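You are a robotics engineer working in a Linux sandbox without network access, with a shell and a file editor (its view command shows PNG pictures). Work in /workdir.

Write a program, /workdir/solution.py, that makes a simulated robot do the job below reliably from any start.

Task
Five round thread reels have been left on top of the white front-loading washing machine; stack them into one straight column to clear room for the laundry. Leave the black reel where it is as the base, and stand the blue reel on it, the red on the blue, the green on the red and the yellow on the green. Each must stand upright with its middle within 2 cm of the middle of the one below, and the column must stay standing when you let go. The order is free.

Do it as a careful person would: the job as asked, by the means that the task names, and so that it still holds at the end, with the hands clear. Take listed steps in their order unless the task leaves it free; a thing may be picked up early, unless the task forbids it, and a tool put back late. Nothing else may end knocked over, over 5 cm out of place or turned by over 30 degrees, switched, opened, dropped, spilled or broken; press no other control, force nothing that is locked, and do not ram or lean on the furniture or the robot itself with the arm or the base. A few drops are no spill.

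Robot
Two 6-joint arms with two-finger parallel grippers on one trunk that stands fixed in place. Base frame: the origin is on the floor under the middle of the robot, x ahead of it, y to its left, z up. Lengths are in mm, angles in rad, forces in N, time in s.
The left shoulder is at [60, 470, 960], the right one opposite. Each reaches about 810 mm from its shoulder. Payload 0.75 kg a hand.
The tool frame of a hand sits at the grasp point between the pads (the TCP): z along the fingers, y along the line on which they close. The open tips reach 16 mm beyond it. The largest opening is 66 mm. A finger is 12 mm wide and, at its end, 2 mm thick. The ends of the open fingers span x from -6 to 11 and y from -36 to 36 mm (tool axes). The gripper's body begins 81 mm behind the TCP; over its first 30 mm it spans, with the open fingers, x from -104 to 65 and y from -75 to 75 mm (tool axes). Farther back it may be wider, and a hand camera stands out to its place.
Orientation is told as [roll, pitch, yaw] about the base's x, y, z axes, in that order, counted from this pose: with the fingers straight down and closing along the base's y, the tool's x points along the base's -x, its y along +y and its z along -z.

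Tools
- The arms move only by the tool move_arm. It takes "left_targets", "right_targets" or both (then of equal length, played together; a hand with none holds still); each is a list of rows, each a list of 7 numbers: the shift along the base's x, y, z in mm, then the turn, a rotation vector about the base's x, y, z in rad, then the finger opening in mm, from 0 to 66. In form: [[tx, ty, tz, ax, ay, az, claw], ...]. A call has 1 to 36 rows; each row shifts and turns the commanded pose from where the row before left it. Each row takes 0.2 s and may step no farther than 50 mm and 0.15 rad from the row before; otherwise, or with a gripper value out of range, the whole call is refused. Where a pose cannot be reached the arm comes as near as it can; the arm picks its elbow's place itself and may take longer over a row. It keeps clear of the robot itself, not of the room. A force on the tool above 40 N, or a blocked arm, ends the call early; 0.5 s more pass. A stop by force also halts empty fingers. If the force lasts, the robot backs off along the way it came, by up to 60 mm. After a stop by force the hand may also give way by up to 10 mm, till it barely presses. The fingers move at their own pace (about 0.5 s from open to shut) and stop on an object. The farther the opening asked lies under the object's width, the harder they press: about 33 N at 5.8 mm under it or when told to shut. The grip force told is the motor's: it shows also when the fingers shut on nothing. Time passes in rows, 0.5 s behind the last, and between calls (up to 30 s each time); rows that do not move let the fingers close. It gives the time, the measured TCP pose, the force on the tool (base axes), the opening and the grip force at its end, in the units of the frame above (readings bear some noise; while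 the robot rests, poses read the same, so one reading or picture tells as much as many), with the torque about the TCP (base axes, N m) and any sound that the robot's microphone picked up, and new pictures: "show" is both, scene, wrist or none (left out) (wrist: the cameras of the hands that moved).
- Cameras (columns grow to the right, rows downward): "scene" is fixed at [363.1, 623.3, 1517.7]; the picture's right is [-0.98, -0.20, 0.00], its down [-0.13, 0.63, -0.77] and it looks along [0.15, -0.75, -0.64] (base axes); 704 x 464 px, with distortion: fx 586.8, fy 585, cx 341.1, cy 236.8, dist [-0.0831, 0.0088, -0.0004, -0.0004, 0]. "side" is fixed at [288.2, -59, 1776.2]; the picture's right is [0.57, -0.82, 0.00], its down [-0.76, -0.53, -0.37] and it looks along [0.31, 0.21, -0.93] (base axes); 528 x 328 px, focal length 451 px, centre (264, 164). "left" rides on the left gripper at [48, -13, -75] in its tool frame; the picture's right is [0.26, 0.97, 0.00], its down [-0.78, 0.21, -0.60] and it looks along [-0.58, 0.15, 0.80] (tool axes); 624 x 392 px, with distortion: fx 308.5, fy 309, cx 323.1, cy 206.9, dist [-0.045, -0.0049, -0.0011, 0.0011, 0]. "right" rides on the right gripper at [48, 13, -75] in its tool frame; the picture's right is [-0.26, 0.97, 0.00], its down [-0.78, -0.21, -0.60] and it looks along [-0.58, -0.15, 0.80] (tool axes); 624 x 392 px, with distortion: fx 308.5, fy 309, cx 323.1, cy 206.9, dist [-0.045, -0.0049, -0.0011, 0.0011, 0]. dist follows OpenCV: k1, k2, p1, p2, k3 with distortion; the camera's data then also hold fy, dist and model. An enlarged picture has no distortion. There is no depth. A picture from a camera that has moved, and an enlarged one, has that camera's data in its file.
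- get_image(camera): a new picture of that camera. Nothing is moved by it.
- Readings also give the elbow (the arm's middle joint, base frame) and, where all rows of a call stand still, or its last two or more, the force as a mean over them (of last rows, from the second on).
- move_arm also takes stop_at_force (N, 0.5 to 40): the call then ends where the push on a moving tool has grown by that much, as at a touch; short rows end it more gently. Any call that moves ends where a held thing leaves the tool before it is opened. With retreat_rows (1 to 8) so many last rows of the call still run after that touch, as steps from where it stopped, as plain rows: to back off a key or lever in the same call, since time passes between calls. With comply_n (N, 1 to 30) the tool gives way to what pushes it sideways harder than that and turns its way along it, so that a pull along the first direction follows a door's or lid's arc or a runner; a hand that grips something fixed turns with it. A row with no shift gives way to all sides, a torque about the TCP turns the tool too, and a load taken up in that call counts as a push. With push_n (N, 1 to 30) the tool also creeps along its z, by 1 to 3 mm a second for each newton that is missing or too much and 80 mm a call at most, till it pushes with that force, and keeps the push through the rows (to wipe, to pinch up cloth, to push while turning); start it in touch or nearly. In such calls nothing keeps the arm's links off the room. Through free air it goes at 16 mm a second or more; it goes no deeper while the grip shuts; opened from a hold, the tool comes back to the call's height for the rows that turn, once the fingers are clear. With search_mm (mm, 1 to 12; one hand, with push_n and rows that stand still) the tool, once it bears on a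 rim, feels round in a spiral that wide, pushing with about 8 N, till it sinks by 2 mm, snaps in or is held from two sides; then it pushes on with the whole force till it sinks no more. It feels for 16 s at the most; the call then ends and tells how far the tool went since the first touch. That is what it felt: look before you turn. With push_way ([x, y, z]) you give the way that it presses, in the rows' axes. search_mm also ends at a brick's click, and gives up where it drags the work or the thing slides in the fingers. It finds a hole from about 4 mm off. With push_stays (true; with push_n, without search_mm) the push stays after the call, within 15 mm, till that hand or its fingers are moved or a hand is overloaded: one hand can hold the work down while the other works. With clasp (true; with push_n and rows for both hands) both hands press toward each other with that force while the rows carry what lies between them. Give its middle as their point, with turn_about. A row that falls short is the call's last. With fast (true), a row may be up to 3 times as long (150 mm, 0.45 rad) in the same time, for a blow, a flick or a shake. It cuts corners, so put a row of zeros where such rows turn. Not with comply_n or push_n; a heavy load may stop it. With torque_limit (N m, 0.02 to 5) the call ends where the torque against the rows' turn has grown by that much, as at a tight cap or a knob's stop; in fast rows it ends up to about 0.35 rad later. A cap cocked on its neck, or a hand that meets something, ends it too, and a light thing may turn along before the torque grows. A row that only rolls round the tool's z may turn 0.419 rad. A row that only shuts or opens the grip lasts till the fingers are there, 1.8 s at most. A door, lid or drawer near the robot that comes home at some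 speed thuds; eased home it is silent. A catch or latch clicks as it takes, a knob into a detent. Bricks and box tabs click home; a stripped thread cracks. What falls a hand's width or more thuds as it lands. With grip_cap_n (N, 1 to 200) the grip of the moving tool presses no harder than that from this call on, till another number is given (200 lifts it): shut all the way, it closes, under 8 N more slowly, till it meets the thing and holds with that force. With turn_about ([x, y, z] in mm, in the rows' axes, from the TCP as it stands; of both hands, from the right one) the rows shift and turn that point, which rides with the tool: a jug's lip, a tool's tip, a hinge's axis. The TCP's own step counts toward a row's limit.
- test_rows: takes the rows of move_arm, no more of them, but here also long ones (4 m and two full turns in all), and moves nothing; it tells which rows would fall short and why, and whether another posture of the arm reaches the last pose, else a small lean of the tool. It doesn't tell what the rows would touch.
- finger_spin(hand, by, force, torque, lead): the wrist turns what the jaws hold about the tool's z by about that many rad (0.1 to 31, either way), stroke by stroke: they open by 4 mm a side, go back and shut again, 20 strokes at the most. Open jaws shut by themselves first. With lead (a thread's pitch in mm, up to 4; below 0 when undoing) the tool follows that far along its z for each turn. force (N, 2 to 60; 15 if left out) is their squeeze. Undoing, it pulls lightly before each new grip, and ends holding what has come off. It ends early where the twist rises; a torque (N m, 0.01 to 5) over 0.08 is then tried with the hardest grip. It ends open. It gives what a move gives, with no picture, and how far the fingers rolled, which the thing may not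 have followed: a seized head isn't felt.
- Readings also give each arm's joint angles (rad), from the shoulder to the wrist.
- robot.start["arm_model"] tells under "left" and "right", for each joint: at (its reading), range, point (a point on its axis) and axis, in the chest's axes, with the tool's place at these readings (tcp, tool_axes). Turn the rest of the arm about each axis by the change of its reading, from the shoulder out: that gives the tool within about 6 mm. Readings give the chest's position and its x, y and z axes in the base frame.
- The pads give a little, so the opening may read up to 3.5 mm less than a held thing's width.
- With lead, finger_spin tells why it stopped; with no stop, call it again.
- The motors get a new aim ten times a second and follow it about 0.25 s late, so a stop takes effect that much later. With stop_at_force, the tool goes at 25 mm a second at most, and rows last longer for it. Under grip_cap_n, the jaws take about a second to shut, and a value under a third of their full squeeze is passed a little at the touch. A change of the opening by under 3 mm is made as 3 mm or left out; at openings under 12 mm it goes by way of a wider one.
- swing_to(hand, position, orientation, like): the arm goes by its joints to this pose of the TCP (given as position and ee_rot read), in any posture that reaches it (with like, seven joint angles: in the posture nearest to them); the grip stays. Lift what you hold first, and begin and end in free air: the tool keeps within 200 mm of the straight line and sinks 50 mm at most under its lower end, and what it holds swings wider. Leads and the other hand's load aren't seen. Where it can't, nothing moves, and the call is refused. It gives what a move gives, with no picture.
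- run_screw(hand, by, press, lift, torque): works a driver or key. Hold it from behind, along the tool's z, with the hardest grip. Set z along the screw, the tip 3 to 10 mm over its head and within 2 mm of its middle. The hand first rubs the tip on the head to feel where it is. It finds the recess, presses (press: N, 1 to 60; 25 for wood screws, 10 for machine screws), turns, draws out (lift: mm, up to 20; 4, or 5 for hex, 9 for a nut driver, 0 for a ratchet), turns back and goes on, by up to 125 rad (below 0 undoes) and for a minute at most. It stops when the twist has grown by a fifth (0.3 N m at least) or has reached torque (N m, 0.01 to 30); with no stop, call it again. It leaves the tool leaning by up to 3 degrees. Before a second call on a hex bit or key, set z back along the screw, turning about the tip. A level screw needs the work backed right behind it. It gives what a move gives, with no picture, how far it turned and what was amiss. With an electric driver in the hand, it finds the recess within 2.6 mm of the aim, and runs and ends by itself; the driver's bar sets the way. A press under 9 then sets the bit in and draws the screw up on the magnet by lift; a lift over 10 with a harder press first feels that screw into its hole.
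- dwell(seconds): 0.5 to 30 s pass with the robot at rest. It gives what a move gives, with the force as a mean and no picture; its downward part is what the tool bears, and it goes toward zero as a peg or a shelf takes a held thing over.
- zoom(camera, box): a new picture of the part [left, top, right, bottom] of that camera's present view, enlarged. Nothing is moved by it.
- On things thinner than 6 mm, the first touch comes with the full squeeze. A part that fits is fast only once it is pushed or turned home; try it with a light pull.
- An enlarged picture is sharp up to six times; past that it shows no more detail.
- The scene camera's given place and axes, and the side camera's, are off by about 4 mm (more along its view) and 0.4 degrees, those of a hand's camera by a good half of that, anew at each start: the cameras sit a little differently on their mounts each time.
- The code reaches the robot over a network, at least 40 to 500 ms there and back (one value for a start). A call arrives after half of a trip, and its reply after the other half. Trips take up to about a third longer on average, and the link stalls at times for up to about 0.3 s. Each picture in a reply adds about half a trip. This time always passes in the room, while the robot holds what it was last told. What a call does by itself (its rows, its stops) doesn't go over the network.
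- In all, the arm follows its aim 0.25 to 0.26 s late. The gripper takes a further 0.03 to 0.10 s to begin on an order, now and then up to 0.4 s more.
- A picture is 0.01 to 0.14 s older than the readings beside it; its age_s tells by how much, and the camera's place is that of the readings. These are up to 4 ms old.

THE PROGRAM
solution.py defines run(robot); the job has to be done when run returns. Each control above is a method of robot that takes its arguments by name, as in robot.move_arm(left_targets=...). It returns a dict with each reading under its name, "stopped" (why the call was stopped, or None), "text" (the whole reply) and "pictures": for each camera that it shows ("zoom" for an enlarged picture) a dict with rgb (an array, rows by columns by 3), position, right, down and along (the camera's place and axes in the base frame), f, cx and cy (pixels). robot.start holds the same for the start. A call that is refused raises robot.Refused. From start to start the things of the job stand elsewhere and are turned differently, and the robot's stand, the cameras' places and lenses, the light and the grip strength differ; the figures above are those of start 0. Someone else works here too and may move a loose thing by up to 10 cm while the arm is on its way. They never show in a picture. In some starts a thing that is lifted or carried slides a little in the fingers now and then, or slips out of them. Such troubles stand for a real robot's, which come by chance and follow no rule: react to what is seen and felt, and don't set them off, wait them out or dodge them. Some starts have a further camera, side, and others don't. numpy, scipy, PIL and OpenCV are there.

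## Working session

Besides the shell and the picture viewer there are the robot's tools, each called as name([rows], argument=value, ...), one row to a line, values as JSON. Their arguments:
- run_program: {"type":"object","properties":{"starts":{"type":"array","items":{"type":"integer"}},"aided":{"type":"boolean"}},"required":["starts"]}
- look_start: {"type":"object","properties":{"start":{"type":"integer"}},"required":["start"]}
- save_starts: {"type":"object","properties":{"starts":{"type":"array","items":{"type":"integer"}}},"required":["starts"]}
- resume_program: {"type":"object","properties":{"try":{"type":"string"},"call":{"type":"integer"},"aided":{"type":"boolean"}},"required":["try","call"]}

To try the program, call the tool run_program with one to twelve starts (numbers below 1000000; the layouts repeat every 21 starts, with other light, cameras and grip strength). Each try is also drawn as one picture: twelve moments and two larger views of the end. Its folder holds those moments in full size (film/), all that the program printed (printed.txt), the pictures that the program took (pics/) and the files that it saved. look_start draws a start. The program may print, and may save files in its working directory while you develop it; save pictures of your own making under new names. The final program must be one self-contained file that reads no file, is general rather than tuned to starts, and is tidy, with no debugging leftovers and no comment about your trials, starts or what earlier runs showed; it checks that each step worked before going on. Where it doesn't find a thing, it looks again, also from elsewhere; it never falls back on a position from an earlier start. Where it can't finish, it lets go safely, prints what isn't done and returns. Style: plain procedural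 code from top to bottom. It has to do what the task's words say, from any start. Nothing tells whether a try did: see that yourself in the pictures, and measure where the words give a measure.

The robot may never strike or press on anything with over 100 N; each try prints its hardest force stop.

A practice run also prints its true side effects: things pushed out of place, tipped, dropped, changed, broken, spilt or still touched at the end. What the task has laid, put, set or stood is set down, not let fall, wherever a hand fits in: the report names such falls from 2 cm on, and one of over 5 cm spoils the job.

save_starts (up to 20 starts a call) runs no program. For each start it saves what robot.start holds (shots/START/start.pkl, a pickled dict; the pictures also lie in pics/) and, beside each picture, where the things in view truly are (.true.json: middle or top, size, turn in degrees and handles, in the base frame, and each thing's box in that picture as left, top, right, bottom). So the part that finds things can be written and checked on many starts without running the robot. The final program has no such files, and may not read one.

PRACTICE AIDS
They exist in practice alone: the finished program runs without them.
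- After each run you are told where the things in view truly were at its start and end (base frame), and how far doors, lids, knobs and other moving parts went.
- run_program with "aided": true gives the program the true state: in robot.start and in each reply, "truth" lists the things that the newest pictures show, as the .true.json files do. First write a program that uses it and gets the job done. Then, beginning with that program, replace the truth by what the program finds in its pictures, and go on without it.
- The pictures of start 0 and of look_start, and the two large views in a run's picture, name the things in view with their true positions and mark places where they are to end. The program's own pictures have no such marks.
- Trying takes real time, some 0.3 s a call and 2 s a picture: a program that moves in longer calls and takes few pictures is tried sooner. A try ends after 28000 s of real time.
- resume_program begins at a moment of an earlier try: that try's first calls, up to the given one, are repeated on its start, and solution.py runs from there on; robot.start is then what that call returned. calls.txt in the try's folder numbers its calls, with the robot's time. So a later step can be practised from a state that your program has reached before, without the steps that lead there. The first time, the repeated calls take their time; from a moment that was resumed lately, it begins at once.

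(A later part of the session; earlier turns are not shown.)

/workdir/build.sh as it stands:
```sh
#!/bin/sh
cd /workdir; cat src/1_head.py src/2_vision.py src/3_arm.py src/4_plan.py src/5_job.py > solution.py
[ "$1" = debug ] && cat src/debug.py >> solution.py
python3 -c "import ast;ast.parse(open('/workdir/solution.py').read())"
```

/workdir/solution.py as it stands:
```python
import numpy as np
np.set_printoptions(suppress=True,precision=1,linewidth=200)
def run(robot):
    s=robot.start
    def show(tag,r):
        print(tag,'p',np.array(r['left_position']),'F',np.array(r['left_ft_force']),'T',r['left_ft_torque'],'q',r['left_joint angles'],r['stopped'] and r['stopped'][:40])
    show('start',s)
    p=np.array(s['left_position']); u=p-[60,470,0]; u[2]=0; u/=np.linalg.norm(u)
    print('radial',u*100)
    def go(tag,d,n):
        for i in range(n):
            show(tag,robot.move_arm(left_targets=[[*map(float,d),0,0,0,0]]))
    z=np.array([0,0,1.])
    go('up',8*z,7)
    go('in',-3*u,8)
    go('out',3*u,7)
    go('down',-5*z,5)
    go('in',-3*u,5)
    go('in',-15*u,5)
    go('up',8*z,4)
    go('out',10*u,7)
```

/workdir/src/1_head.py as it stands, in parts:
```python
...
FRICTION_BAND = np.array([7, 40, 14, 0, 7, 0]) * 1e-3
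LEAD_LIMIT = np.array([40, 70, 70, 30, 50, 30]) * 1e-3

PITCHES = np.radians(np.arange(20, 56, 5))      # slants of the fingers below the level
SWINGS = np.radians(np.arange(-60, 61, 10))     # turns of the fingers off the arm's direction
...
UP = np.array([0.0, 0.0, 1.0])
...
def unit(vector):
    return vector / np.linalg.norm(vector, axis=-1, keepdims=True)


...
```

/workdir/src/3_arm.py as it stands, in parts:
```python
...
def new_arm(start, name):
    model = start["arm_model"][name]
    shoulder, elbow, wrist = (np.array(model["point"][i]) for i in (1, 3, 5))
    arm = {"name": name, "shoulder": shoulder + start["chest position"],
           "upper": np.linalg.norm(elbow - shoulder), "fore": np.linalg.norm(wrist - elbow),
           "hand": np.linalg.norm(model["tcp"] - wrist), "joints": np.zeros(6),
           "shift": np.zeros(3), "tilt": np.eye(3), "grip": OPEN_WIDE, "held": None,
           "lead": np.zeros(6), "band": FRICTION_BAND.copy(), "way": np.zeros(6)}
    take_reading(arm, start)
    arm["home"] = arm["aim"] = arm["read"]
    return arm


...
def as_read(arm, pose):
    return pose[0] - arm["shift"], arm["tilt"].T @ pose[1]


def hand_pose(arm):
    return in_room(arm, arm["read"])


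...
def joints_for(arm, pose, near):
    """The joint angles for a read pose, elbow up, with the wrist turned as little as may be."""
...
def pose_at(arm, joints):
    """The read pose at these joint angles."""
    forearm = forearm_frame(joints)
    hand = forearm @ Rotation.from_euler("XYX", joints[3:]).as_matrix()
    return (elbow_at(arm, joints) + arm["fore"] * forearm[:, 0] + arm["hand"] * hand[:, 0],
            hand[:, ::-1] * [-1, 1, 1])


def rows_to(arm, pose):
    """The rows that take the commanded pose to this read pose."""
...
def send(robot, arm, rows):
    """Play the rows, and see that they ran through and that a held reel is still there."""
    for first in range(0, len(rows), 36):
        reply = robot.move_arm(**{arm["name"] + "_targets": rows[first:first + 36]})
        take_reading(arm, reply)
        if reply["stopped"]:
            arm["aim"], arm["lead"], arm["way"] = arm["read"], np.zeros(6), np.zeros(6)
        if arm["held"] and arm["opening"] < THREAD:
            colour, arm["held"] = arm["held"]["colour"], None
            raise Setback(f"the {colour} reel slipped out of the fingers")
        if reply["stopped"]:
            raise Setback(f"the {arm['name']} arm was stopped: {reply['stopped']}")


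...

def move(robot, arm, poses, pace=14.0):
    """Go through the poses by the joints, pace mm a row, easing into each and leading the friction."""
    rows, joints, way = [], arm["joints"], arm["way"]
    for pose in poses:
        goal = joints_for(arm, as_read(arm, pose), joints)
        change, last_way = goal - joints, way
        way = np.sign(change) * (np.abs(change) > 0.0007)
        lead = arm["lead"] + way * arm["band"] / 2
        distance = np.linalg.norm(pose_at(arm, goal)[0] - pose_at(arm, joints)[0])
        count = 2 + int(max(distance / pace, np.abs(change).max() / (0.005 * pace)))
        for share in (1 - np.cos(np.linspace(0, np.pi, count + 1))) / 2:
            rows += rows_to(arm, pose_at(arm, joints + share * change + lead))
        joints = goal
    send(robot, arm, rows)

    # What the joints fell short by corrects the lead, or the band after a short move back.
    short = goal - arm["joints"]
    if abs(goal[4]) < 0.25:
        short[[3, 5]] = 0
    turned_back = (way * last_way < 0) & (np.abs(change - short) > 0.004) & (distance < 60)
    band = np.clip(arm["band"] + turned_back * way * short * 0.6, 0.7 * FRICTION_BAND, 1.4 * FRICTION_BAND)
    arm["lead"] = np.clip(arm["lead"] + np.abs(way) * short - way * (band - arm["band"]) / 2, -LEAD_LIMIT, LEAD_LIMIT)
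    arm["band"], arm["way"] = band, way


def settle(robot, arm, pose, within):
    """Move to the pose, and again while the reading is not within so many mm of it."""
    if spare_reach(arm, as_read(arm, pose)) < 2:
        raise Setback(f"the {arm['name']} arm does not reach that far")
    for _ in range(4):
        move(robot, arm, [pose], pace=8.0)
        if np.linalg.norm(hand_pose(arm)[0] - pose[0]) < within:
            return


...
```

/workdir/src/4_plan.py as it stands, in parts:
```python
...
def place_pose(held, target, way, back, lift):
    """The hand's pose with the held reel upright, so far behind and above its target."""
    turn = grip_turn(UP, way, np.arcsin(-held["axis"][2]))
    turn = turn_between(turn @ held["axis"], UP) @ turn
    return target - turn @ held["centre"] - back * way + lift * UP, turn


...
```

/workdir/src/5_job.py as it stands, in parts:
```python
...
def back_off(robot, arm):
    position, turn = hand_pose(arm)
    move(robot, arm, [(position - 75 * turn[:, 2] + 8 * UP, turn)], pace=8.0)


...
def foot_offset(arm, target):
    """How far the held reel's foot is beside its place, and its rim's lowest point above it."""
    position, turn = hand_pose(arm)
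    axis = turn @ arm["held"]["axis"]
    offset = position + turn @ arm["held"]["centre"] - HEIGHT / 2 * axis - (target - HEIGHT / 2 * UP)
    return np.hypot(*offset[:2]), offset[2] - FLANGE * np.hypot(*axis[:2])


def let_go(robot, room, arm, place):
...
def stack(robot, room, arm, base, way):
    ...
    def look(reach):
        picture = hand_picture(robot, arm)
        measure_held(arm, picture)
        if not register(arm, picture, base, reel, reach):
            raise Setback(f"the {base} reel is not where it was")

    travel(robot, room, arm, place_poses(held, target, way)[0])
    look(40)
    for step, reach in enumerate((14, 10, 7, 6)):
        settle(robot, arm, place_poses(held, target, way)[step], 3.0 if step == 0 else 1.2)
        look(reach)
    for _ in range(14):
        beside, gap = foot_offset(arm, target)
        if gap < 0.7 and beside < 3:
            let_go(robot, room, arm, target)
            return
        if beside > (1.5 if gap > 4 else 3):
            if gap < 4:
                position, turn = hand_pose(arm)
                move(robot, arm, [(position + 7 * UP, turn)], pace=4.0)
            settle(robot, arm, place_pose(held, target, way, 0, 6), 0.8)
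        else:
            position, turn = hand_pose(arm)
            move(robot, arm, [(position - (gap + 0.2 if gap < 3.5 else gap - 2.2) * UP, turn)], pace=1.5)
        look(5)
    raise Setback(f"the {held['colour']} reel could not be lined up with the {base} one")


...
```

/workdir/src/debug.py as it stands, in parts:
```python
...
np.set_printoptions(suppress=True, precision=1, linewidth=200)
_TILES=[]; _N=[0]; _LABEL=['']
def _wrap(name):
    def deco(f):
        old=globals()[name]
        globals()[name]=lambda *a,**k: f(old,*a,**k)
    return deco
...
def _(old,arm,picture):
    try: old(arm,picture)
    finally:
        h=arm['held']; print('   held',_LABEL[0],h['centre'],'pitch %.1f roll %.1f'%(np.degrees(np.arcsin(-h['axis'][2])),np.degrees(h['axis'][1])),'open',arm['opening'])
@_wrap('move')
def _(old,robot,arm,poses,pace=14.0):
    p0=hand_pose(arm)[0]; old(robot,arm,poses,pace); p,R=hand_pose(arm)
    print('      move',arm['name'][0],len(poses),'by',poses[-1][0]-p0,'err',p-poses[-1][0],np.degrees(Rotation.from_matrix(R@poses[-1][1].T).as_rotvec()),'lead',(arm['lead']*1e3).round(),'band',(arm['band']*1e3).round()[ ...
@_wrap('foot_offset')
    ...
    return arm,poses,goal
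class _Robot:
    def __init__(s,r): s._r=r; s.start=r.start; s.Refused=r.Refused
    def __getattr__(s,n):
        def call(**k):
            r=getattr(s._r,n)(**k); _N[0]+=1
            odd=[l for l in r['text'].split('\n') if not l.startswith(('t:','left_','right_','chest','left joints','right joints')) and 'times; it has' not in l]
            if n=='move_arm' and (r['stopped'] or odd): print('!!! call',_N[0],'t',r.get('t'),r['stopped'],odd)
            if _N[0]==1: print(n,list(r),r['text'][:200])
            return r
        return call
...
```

```bash
cd /workdir && head -36 runs/006_start0/printed.txt | cut -c1-200
```

```text
start p [539.  -92.3 876.8] F [-20.1  23.5   1.2] T [-0.27, -0.18, 0.0] q [0.846, 1.063, 0.0, 0.667, 0.136, 0.553, -0.079] None
radial [ 64.8 -76.1   0. ]
up p [538.5 -92.1 876.6] F [-13.7  15.4  -1.8] T [-0.27, -0.37, 0.04] q [0.846, 1.063, 0.0, 0.663, 0.136, 0.564, -0.077] None
up p [537.8 -91.5 878.6] F [-16.2  18.3  -3.2] T [-0.36, -0.21, 0.05] q [0.846, 1.063, 0.0, 0.651, 0.134, 0.586, -0.072] None
up p [538.1 -91.6 883.8] F [-15.2  15.9  -4.3] T [-0.34, -0.27, 0.05] q [0.846, 1.065, 0.0, 0.632, 0.129, 0.607, -0.066] None
up p [537.6 -91.6 886.8] F [-11.7  12.9  -6.1] T [-0.34, -0.27, 0.06] q [0.846, 1.063, 0.0, 0.618, 0.124, 0.628, -0.058] None
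up p [537.4 -91.4 891.2] F [-9.  10.4 -6.7] T [-0.35, -0.24, 0.04] q [0.846, 1.063, 0.0, 0.6, 0.12, 0.649, -0.056] None
up p [537.6 -91.7 896.9] F [-7.6 10.2 -6.7] T [-0.36, -0.19, 0.01] q [0.846, 1.063, 0.0, 0.581, 0.117, 0.672, -0.051] None
up p [537.4 -91.7 902.7] F [-6.4  8.  -8.1] T [-0.32, -0.23, -0.01] q [0.846, 1.063, 0.0, 0.56, 0.115, 0.695, -0.049] None
in p [536.1 -90.5 902.9] F [-18.3  21.3  -4. ] T [-0.38, -0.21, 0.03] q [0.846, 1.052, 0.0, 0.579, 0.113, 0.693, -0.049] stopped in row 1 (left hand): the force 
in p [534.3 -88.8 892.5] F [ 22.2 -23.5   0.4] T [0.37, 0.27, -0.03] q [0.846, 1.051, 0.0, 0.611, 0.117, 0.675, -0.051] None
in p [532.2 -86.1 882.6] F [-10.8  13.   -1.3] T [-0.32, -0.18, 0.06] q [0.846, 1.045, 0.0, 0.648, 0.119, 0.658, -0.054] stopped in row 1 (left hand): the force 
in p [531.2 -84.7 877.6] F [ 22.4 -24.8   2.9] T [0.35, 0.23, -0.04] q [0.846, 1.044, 0.0, 0.667, 0.119, 0.646, -0.056] None
in p [529.9 -82.8 877.8] F [ 24.8 -27.9   0.4] T [0.28, 0.15, 0.0] q [0.846, 1.025, 0.0, 0.707, 0.122, 0.621, -0.058] None
in p [527.8 -80.2 877.5] F [ 23.7 -26.6   0.4] T [0.28, 0.16, -0.07] q [0.846, 1.005, 0.0, 0.744, 0.126, 0.607, -0.063] None
in p [526.4 -78.2 877.6] F [ 23.7 -26.2  -0.5] T [0.32, 0.18, -0.05] q [0.846, 0.99, 0.0, 0.773, 0.129, 0.592, -0.066] None
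in p [524.3 -76.1 877.5] F [ 23.3 -26.1  -0.4] T [0.32, 0.19, -0.05] q [0.846, 0.974, 0.0, 0.805, 0.131, 0.578, -0.07] None
out p [523.8 -76.1 878.3] F [-14.2  16.   -3.6] T [-0.33, -0.24, 0.07] q [0.846, 0.972, 0.0, 0.803, 0.131, 0.585, -0.07] None
out p [526.6 -79.3 890.8] F [-22.2  24.4  -1.4] T [-0.32, -0.23, 0.03] q [0.846, 0.972, 0.0, 0.768, 0.129, 0.602, -0.07] None
out p [528.4 -81.7 890.9] F [-22.8  26.2  -1.1] T [-0.38, -0.26, 0.07] q [0.846, 0.99, 0.0, 0.735, 0.127, 0.618, -0.068] None
out p [530.5 -83.4 889.9] F [-23.4  25.1  -0.3] T [-0.35, -0.27, 0.03] q [0.846, 1.009, 0.0, 0.7, 0.126, 0.634, -0.065] None
out p [532.7 -86.2 890.4] F [-24.8  26.4  -0.9] T [-0.38, -0.26, 0.04] q [0.846, 1.031, 0.0, 0.654, 0.12, 0.654, -0.059] None
out p [534.4 -87.9 890.4] F [-24.8  27.3  -1.6] T [-0.36, -0.23, 0.05] q [0.846, 1.052, 0.0, 0.613, 0.117, 0.675, -0.054] None
out p [536.7 -90.4 890.8] F [-25.2  28.   -0.6] T [-0.36, -0.24, 0.04] q [0.846, 1.082, 0.0, 0.552, 0.112, 0.707, -0.047] None
down p [537.3 -91.1 890.4] F [ 0.9 -1.   4.9] T [0.36, 0.27, -0.03] q [0.846, 1.086, 0.0, 0.55, 0.112, 0.702, -0.047] None
down p [537.7 -91.4 885.8] F [-3.   2.4  3.5] T [0.29, 0.18, -0.02] q [0.846, 1.091, 0.0, 0.557, 0.112, 0.688, -0.049] None
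down p [537.8 -91.6 882.5] F [ 6.3 -7.5  5.7] T [0.39, 0.28, -0.04] q [0.846, 1.093, 0.0, 0.564, 0.113, 0.677, -0.049] None
down p [538.  -91.7 877.3] F [ 4.8 -5.8  6.7] T [0.46, 0.26, -0.03] q [0.846, 1.1, 0.0, 0.565, 0.115, 0.667, -0.051] None
down p [538.8 -92.6 876.8] F [ 6.4 -6.8  7.8] T [0.39, 0.26, -0.06] q [0.846, 1.101, 0.0, 0.571, 0.115, 0.654, -0.052] None
in p [538.8 -92.1 876.5] F [ 22.8 -26.    7.1] T [0.24, 0.07, -0.04] q [0.846, 1.084, 0.0, 0.611, 0.12, 0.616, -0.056] None
in p [536.6 -89.8 876.5] F [ 23.4 -25.4   7. ] T [0.22, 0.04, -0.03] q [0.846, 1.061, 0.0, 0.658, 0.126, 0.593, -0.065] None
in p [534.8 -87.7 876.4] F [ 22.6 -25.6   7.7] T [0.31, 0.11, -0.08] q [0.846, 1.04, 0.0, 0.7, 0.129, 0.574, -0.072] None
in p [532.3 -84.8 876.4] F [ 22.6 -24.4   7.4] T [0.32, 0.14, -0.07] q [0.846, 1.016, 0.0, 0.745, 0.134, 0.552, -0.077] None
in p [531.1 -83.  876.5] F [ 22.2 -25.4   7. ] T [0.42, 0.22, -0.09] q [0.846, 1.004, 0.0, 0.77, 0.138, 0.539, -0.08] None
in p [521.5 -72.1 876.4] F [ 18.5 -21.8   6.7] T [0.47, 0.22, -0.09] q [0.846, 0.929, 0.0, 0.92, 0.159, 0.468, -0.105] None
in p [511.7 -61.1 876.2] F [ 17.6 -19.8   6.8] T [0.38, 0.13, -0.09] q [0.845, 0.862, 0.0, 1.045, 0.182, 0.407, -0.131] None
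```

```bash
cd /workdir
python3 - <<'E'
import re
p='src/3_arm.py'; s=open(p).read()
a=s.index('def move(robot'); b=s.index('def settle(')
new='''def stages(arm, joints, goal):
    """The joint angles by which to reach the goal. When a stretched arm draws in or reaches out,
    the friction of shoulder and elbow adds up to a force reading near the limit.
    There they move in turns, the one that raises the hand first."""
    change = goal - joints
    if change[1] * change[2] <= 0 or min(joints[2], goal[2]) > STRETCHED:
        return [goal]
    border = np.clip((STRETCHED - joints[2]) / change[2], 0, 1)
    first, last, lowering = (0, border, 2) if change[2] > 0 else (border, 1, 1)
    count = 1 + int((last - first) * min(2 * abs(change[1]), abs(change[2])) / ELBOW_STEP)
    marks = joints + np.outer(np.linspace(first, last, count + 1), change)
    found = [marks[0]] if first > 0 else []
    for start, end in zip(marks, marks[1:]):
        position, leaning = pose_at(arm, np.where(np.arange(6) == lowering, start, end))
        turn = pose_at(arm, end)[1]
        found += [joints_for(arm, (position + arm["hand"] * (turn - leaning)[:, 2], turn), end), end]
    return found + [goal] if last < 1 else found


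def move(robot, arm, poses, pace=14.0):
    """Go through the poses by the joints, pace mm a row, easing into each and leading the friction."""
    rows, joints, ways, turned_back = [], arm["joints"], arm["way"], np.zeros(6, bool)
    moved = np.zeros(6, bool)
    for pose in poses:
        for goal in stages(arm, joints, joints_for(arm, as_read(arm, pose), joints)):
            change = goal - joints
            way = np.sign(change) * (np.abs(change) > 0.0007)
            lead = arm["lead"] + way * arm["band"] / 2
            distance = np.linalg.norm(pose_at(arm, goal)[0] - pose_at(arm, joints)[0])
            count = 2 + int(max(distance / pace, np.abs(change).max() / (0.005 * pace)))
            for share in (1 - np.cos(np.linspace(0, np.pi, count + 1))) / 2:
                rows += rows_to(arm, pose_at(arm, joints + share * change + lead))
            turned_back = np.where(way, (way * arm["way"] < 0) & (distance < 60), turned_back)
            joints, ways, moved = goal, np.where(way, way, ways), moved | (way != 0)
    before = arm["joints"]
    send(robot, arm, rows)

    # What the joints fell short by corrects the lead, or the band after a short move back.
    short = (joints - arm["joints"]) * moved
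    if abs(joints[4]) < 0.25:
        short[[3, 5]] = 0
    turned_back &= np.abs(arm["joints"] - before) > 0.004
    band = np.clip(arm["band"] + turned_back * ways * short * 0.6, 0.7 * FRICTION_BAND, 1.4 * FRICTION_BAND)
    arm["lead"] = np.clip(arm["lead"] + short - ways * (band - arm["band"]) / 2, -LEAD_LIMIT, LEAD_LIMIT)
    arm["band"], arm["way"] = band, ways


'''
s=s[:a]+new+s[b:]
s=s.replace('''            arm["aim"], arm["lead"], arm["way"] = arm["read"], np.zeros(6), np.zeros(6)''','''            arm["aim"] = arm["read"]''')
open(p,'w').write(s)

p='src/1_head.py'; s=open(p).read()
s=s.replace('''LEAD_LIMIT = np.array([40, 70, 70, 30, 50, 30]) * 1e-3
''','''LEAD_LIMIT = np.array([40, 70, 70, 30, 50, 30]) * 1e-3
STRETCHED, ELBOW_STEP = 1.15, 0.14      # under this bend the elbow moves in steps, in turns with the shoulder
''')
open(p,'w').write(s)

p='src/5_job.py'; s=open(p).read()
s=s.replace('''    position, turn = hand_pose(arm)
    move(robot, arm, [(position - 75 * turn[:, 2] + 8 * UP, turn)], pace=8.0)
''','''    """Lift the hand off whatever stands between its fingers."""
    position, turn = hand_pose(arm)
    way = unit(turn[:, 2] * [1, 1, 0])
    move(robot, arm, [(position + 55 * UP - 14 * way, turn)], pace=8.0)
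''')
s=s.replace('''    for _ in range(14):
        beside, gap = foot_offset(arm, target)
        if gap < 0.7 and beside < 3:
            let_go(robot, room, arm, target)
            return
        if beside > (1.5 if gap > 4 else 3):
            if gap < 4:
                position, turn = hand_pose(arm)
                move(robot, arm, [(position + 7 * UP, turn)], pace=4.0)
            settle(robot, arm, place_pose(held, target, way, 0, 6), 0.8)
        else:
            position, turn = hand_pose(arm)
            move(robot, arm, [(position - (gap + 0.2 if gap < 3.5 else gap - 2.2) * UP, turn)], pace=1.5)
        look(5)
''','''    stalled = False
    for _ in range(14):
        beside, gap = foot_offset(arm, target)
        if beside < 3.5 and gap < (2.5 if stalled else 0.7):
            let_go(robot, room, arm, target)
            return
        position, turn = hand_pose(arm)
        if beside > (2 if gap > 4 else 3.5):
            if gap < 4:
                move(robot, arm, [(position + 7 * UP, turn)], pace=4.0)
            settle(robot, arm, place_pose(held, target, way, 0, 6), 1.0)
            stalled = False
        else:
            move(robot, arm, [(position - (gap + 0.5 if gap < 4.5 else gap - 3) * UP, turn)], pace=1.5)
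            stalled = position[2] - hand_pose(arm)[0][2] < 0.5
        look(5)
''')
open(p,'w').write(s)

p='src/debug.py'; s=open(p).read()
s=s.replace('''class _Robot:''','''_LOG=[]; _LAST=[None]
@_wrap('send')
def _(old,robot,arm,rows):
    b=arm['joints']
    try: old(robot,arm,rows)
    finally:
        r=_LAST[0]; n=arm['name']
        _LOG.append(np.r_[n=='left',r['t'],len(rows),joints_for(arm,arm['aim'],arm['joints']),arm['joints'],b,r[n+'_joint angles'],r[n+'_ft_force'],arm['way'],bool(r['stopped'])])
class _Robot:''')
s=s.replace('''r=getattr(s._r,n)(**k); _N[0]+=1''','''r=getattr(s._r,n)(**k); _N[0]+=1
            if n=='move_arm': _LAST[0]=r''')
s=s.replace('''            if _N[0]==1: print(n,list(r),r['text'][:200])
''','')
s=s.replace('''    finally:
        T=_TILES''','''    finally:
        np.save('log.npy',np.array(_LOG))
        T=_TILES''')
s=s.replace("""'wrist',arm['joints'][3:])""","""'q',arm['joints'][2:],'F %.0f'%np.linalg.norm(_LAST[0][arm['name']+'_ft_force']),'t',_LAST[0]['t'])""")
# keep the run's reply short: everything goes to a file
s=s.replace('''_TILES=[];''','''import builtins as _b
_OUT=open('log.txt','w')
def print(*a,**k):
    _b.print(*a,file=_OUT,flush=True)
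    if not str(a[0]).startswith((' ','SURVEY','PLAN')): _b.print(*[str(x)[:600] for x in a])
_TILES=[];''')
open(p,'w').write(s)
E
./build.sh debug
```

```text
(no output)
```

run_program(starts=[0])

```text
start 0: the program ran to its end; ended at 441 s after 272 calls; force stops 0; side effects: none; picture: runs/007_start0/film.png
truly, at the start (base frame, mm): thread reel middle [516.0, 212.0, 877.0], turned -73.0 degrees; thread reel middle [589.0, 24.0, 877.0], turned -98.0 degrees; thread reel middle [528.0, -104.0, 877.0], turned 92.0 degrees; thread reel middle [637.0, 216.0, 877.0], turned 111.0 degrees; thread reel middle [655.0, -143.0, 877.0], turned -61.0 degrees; cork middle [480.0, -168.0, 865.0], turned -90.0 degrees; washing machine soap drawer middle [463.0, 155.0, 770.0], slid to 0.0 (shut 0.0, open 200.0); washing machine program dial middle [372.0, -25.0, 776.0], turned to 0.0 degrees (shut 0.0, open 315.0); washing machine power button middle [380.0, -180.0, 760.0], slid to -0.0 (shut 0.0, open 2.0); washing machine start button middle [380.0, -285.0, 760.0], slid to -0.0 (shut 0.0, open 2.0)
truly, at the end (base frame, mm): thread reel middle [589.0, 23.0, 932.0], turned -63.0 degrees; thread reel middle [589.0, 24.0, 877.0], turned -98.0 degrees; thread reel middle [591.0, 20.0, 987.0], turned 93.0 degrees; thread reel middle [637.0, 216.0, 877.0], turned 111.0 degrees; thread reel middle [655.0, -143.0, 877.0], turned -61.0 degrees; cork middle [480.0, -168.0, 865.0], turned -90.0 degrees; washing machine soap drawer middle [463.0, 155.0, 770.0], slid to 0.0 (shut 0.0, open 200.0); washing machine program dial middle [372.0, -25.0, 776.0], turned to 0.0 degrees (shut 0.0, open 315.0); washing machine power button middle [380.0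, -180.0, 760.0], slid to -0.0 (shut 0.0, open 2.0); washing machine start button middle [380.0, -285.0, 760.0], slid to -0.0 (shut 0.0, open 2.0)
truly, parts that move: washing machine soap drawer slides from 0 (shut) to 200 (open) mm: 0 at the start, 0 to 0 on the way, 0 at the end; washing machine program dial turns from 0 (shut) to 315 (open) degrees: 0 at the start, 0 to 0 on the way, 0 at the end; washing machine power button slides from 0 (shut) to 2 (open) mm: -0 at the start, -0 to -0 on the way, -0 at the end; washing machine start button slides from 0 (shut) to 2 (open) mm: -0 at the start, -0 to -0 on the way, -0 at the end; spin dryer lid turns from 0 (shut) to 92 (open) degrees: -0 at the start, -0 to -0 on the way, -0 at the end; spin dryer lock lever turns from 0 (shut) to 60 (open) degrees: -0 at the start, -0 to -0 on the way, -0 at the end; spin dryer power switch turns from 0 (shut) to 60 (open) degrees: -0 at the start, -0 to -0 on the way, -0 at the end
the yellow reel is not where it was
the yellow reel is not where it was
the yellow reel is not where it was
the yellow reel is not where it was
the yellow reel is not where it was
the yellow reel is not where it was
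the yellow reel is not where it was
the yellow reel is not where it was
the yellow reel is not where it was
the yellow reel is not where it was
```

```bash
cd /workdir && ls runs/007_start0 && grep -v '^      move' runs/007_start0/log.txt | sed -n 25,90p | cut -c1-230
```

```text
calls.txt
film
film.png
fits0.jpg
fits1.jpg
fits2.jpg
log.npy
log.txt
pics
printed.txt
solution.py
   FOOT beside 0.4 gap 5.4
   held #26 q0.72 v1.00 [-1.5  2.6 -1.3] pitch 45.6 roll -0.5 open 30.0
   reg black 5 True #27 q0.78 v0.56 dshift [ 0.2  0.3 -0.3] shift [-8.1  2.   6.3] tilt [ 2.7 -3.5  0. ]
   FOOT beside 1.3 gap -0.1
SURVEY top 853.9 {'yellow': [652.9, -126.5, 881.4], 'green': [636.6, 227.7, 881.4], 'red': [527.4, -88.2, 881.4], 'blue': [587.9, 38.9, 936.4], 'black': [588.2, 38.1, 881.4]} [([477.0, -150.0, 869.0], 18.0)]
PLAN red left pitch 40 swing 0 direct [587.9  38.9 991.4] rate 24.0 cpu 0.4
   reg red 45 True #33 q0.92 v1.00 dshift [-4.4  0.8 -0.8] shift [-12.5   2.8   5.5] tilt [ 1.9 -4.   0.1]
   reg red 14 True #34 q0.90 v1.00 dshift [-0.2  0.2  0.5] shift [-12.7   2.9   6.1] tilt [ 1.7 -4.3  0.1]
   reg red 12 True #35 q0.91 v1.00 dshift [-0.1 -0.4 -0.2] shift [-12.8   2.5   5.9] tilt [ 2.1 -4.1  0.1]
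   reg red 8 True #36 q0.92 v1.00 dshift [ 0.9  1.1 -0.2] shift [-11.9   3.7   5.7] tilt [ 2.2 -3.9  0.1]
   reg red 6 True #37 q0.85 v1.00 dshift [ 1.6 -0.3 -0. ] shift [-10.3   3.4   5.7] tilt [ 2.3 -3.8  0.1]
   reg red 6 True #38 q0.85 v1.00 dshift [ 0.2 -0.3  0.7] shift [-10.1   3.    6.4] tilt [ 2.2 -3.8  0.1]
   held #39 q0.57 v1.00 [-4.1  3.2 -0.6] pitch 36.0 roll 1.3 open 29.6
   held #40 q0.64 v1.00 [-2.3  3.2 -0. ] pitch 37.3 roll 0.3 open 29.6
   reg blue 40 True #41 q0.91 v0.73 dshift [-4.3 -1.5  1.6] shift [-14.4   1.6   8. ] tilt [ 2.2 -4.2  0.1]
   held #42 q0.58 v1.00 [-2.7  2.6  0.4] pitch 37.3 roll 0.7 open 29.6
   reg blue 14 True #43 q0.87 v0.82 dshift [ 1.2  0.6 -2.6] shift [-13.2   2.1   5.4] tilt [ 1.7 -4.9  0.1]
   held #44 q0.73 v1.00 [-2.5  3.   0.3] pitch 37.5 roll 0.4 open 29.6
   reg blue 10 True #45 q0.89 v0.46 dshift [0.8 2.  2.4] shift [-12.3   4.1   7.8] tilt [ 1.7 -4.8  0.1]
   held #46 q0.64 v1.00 [-2.6  2.7  0.2] pitch 37.7 roll 0.3 open 29.6
   reg blue 7 True #47 q0.89 v0.47 dshift [ 1.2 -0.   0.1] shift [-11.1   4.1   7.9] tilt [ 1.9 -4.8  0.1]
   held #48 q0.59 v1.00 [-2.5  3.  -0. ] pitch 37.4 roll 0.7 open 29.6
   reg blue 6 True #49 q0.84 v0.46 dshift [ 0.8 -0.3 -0. ] shift [-10.3   3.8   7.9] tilt [ 2.  -4.8  0.1]
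   FOOT beside 1.7 gap 4.4
   held #50 q0.65 v1.00 [-2.7  2.8  0.3] pitch 37.6 roll 0.6 open 29.6
   reg blue 5 True #51 q0.85 v0.50 dshift [ 0.3 -0.  -0.5] shift [-10.1   3.7   7.4] tilt [ 2.1 -4.8  0.1]
   FOOT beside 2.4 gap 1.2
   held #52 q0.58 v1.00 [-2.9  3.   0.5] pitch 37.5 roll 0.6 open 29.6
   reg blue 5 True #53 q0.85 v0.50 dshift [-0.   0.  -0.2] shift [-10.1   3.8   7.2] tilt [ 2.2 -4.8  0.1]
   FOOT beside 2.5 gap 0.1
   confirm yellow #54 q0.19 v1.00 [ 471.  -135.   869.9] None
SURVEY top 853.9 {'green': [636.6, 227.7, 881.4], 'red': [589.5, 34.6, 991.4], 'blue': [588.0, 38.8, 936.4], 'black': [588.3, 38.0, 881.4], 'yellow': [655.4, -147.2, 881.4]} [([477.0, -150.0, 869.0], 18.0)]
PLAN green left pitch 35 swing -20 direct [ 589.5   34.6 1046.4] rate 24.0 cpu 0.3
   reg green 45 True #60 q0.91 v1.00 dshift [-0.5  0.5 -5.2] shift [-10.6   4.3   2. ] tilt [ 3.1 -2.8  0. ]
   reg green 14 True #61 q0.88 v1.00 dshift [-0.8 -0.1  1.1] shift [-11.4   4.2   3. ] tilt [ 3.2 -3.1  0. ]
the yellow reel is not where it was
   confirm yellow #62 q0.19 v1.00 [ 471.  -135.   869.9] None
SURVEY top 853.9 {'green': [636.6, 227.7, 881.4], 'red': [589.2, 35.6, 991.4], 'blue': [588.0, 38.8, 936.4], 'black': [588.2, 38.0, 881.4], 'yellow': [655.4, -147.2, 881.4]} [([477.0, -150.0, 869.0], 18.0)]
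PLAN green left pitch 40 swing -10 direct [ 589.2   35.6 1046.4] rate 24.0 cpu 0.2
   reg green 45 True #68 q0.89 v1.00 dshift [ 3.6 -3.8  2.2] shift [-7.8  0.4  5.2] tilt [ 3.7 -2.7 -0. ]
   reg green 14 True #69 q0.88 v1.00 dshift [-0.6 -0.3  0.2] shift [-8.4  0.1  5.4] tilt [ 3.6 -2.7 -0. ]
the yellow reel is not where it was
   confirm yellow #70 q0.43 v1.00 [ 474.  -135.   869.9] None
SURVEY top 853.9 {'green': [636.6, 227.7, 881.4], 'red': [589.5, 34.6, 991.4], 'blue': [588.0, 38.7, 936.4], 'black': [588.3, 38.0, 881.4], 'yellow': [655.4, -147.2, 881.4]} [([477.0, -150.0, 869.0], 18.0)]
PLAN green left pitch 40 swing -10 direct [ 589.5   34.6 1046.4] rate 24.0 cpu 0.2
   reg green 45 True #76 q0.84 v1.00 dshift [-0.3  0.7 -0.4] shift [-8.7  0.8  5. ] tilt [ 3.6 -2.9 -0. ]
   reg green 14 True #77 q0.84 v1.00 dshift [-0.4  0.2 -0.3] shift [-9.1  1.1  4.7] tilt [ 3.3 -3.1  0. ]
the yellow reel is not where it was
   confirm yellow #78 q0.20 v1.00 [ 471.  -135.   869.9] None
SURVEY top 853.9 {'green': [636.6, 227.7, 881.4], 'red': [589.5, 34.6, 991.4], 'blue': [588.0, 38.8, 936.4], 'black': [588.3, 38.0, 881.4], 'yellow': [655.5, -147.2, 881.4]} [([477.0, -150.0, 869.0], 18.0)]
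PLAN green left pitch 40 swing -10 direct [ 589.5   34.6 1046.4] rate 24.0 cpu 0.2
   reg green 45 True #84 q0.81 v1.00 dshift [-1.1  0.4 -0.2] shift [-10.2   1.4   4.5] tilt [ 3.3 -3.4  0. ]
   reg green 14 True #85 q0.90 v1.00 dshift [ 1.1 -0.5  1.1] shift [-9.1  0.9  5.6] tilt [ 3.5 -3.  -0. ]
the yellow reel is not where it was
   confirm yellow #86 q0.21 v1.00 [ 471.  -135.   869.9] None
SURVEY top 853.9 {'green': [636.6, 227.7, 881.4], 'red': [589.5, 34.6, 991.4], 'blue': [588.0, 38.7, 936.4], 'black': [588.3, 38.0, 881.4], 'yellow': [655.4, -147.2, 881.4]} [([477.0, -150.0, 869.0], 18.0)]
PLAN green left pitch 40 swing -10 direct [ 589.5   34.6 1046.4] rate 24.0 cpu 0.2
   reg green 45 True #92 q0.88 v1.00 dshift [ 0.3 -0.2 -1. ] shift [-8.8  0.7  4.6] tilt [ 3.6 -2.9 -0. ]
   reg green 14 True #93 q0.89 v1.00 dshift [ 0.3 -0.2  0.9] shift [-8.5  0.5  5.4] tilt [ 3.6 -2.7 -0. ]
the yellow reel is not where it was
   confirm yellow #94 q0.41 v1.00 [ 474.  -135.   869.9] None
SURVEY top 853.9 {'green': [636.6, 227.7, 881.4], 'red': [589.6, 34.6, 991.4], 'blue': [588.0, 38.7, 936.4], 'black': [588.2, 38.0, 881.4], 'yellow': [655.4, -147.2, 881.4]} [([477.0, -150.0, 869.0], 18.0)]
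PLAN green left pitch 40 swing -10 direct [ 589.6   34.6 1046.4] rate 24.0 cpu 0.3
   reg green 45 True #100 q0.86 v1.00 dshift [ 0.4 -0.9 -0.3] shift [-8.1 -0.4  5.2] tilt [ 3.7 -2.6 -0. ]
   reg green 14 True #101 q0.89 v1.00 dshift [-0.7  0.9 -0.2] shift [-8.7  0.6  5. ] tilt [ 3.5 -2.9 -0. ]
the yellow reel is not where it was
```

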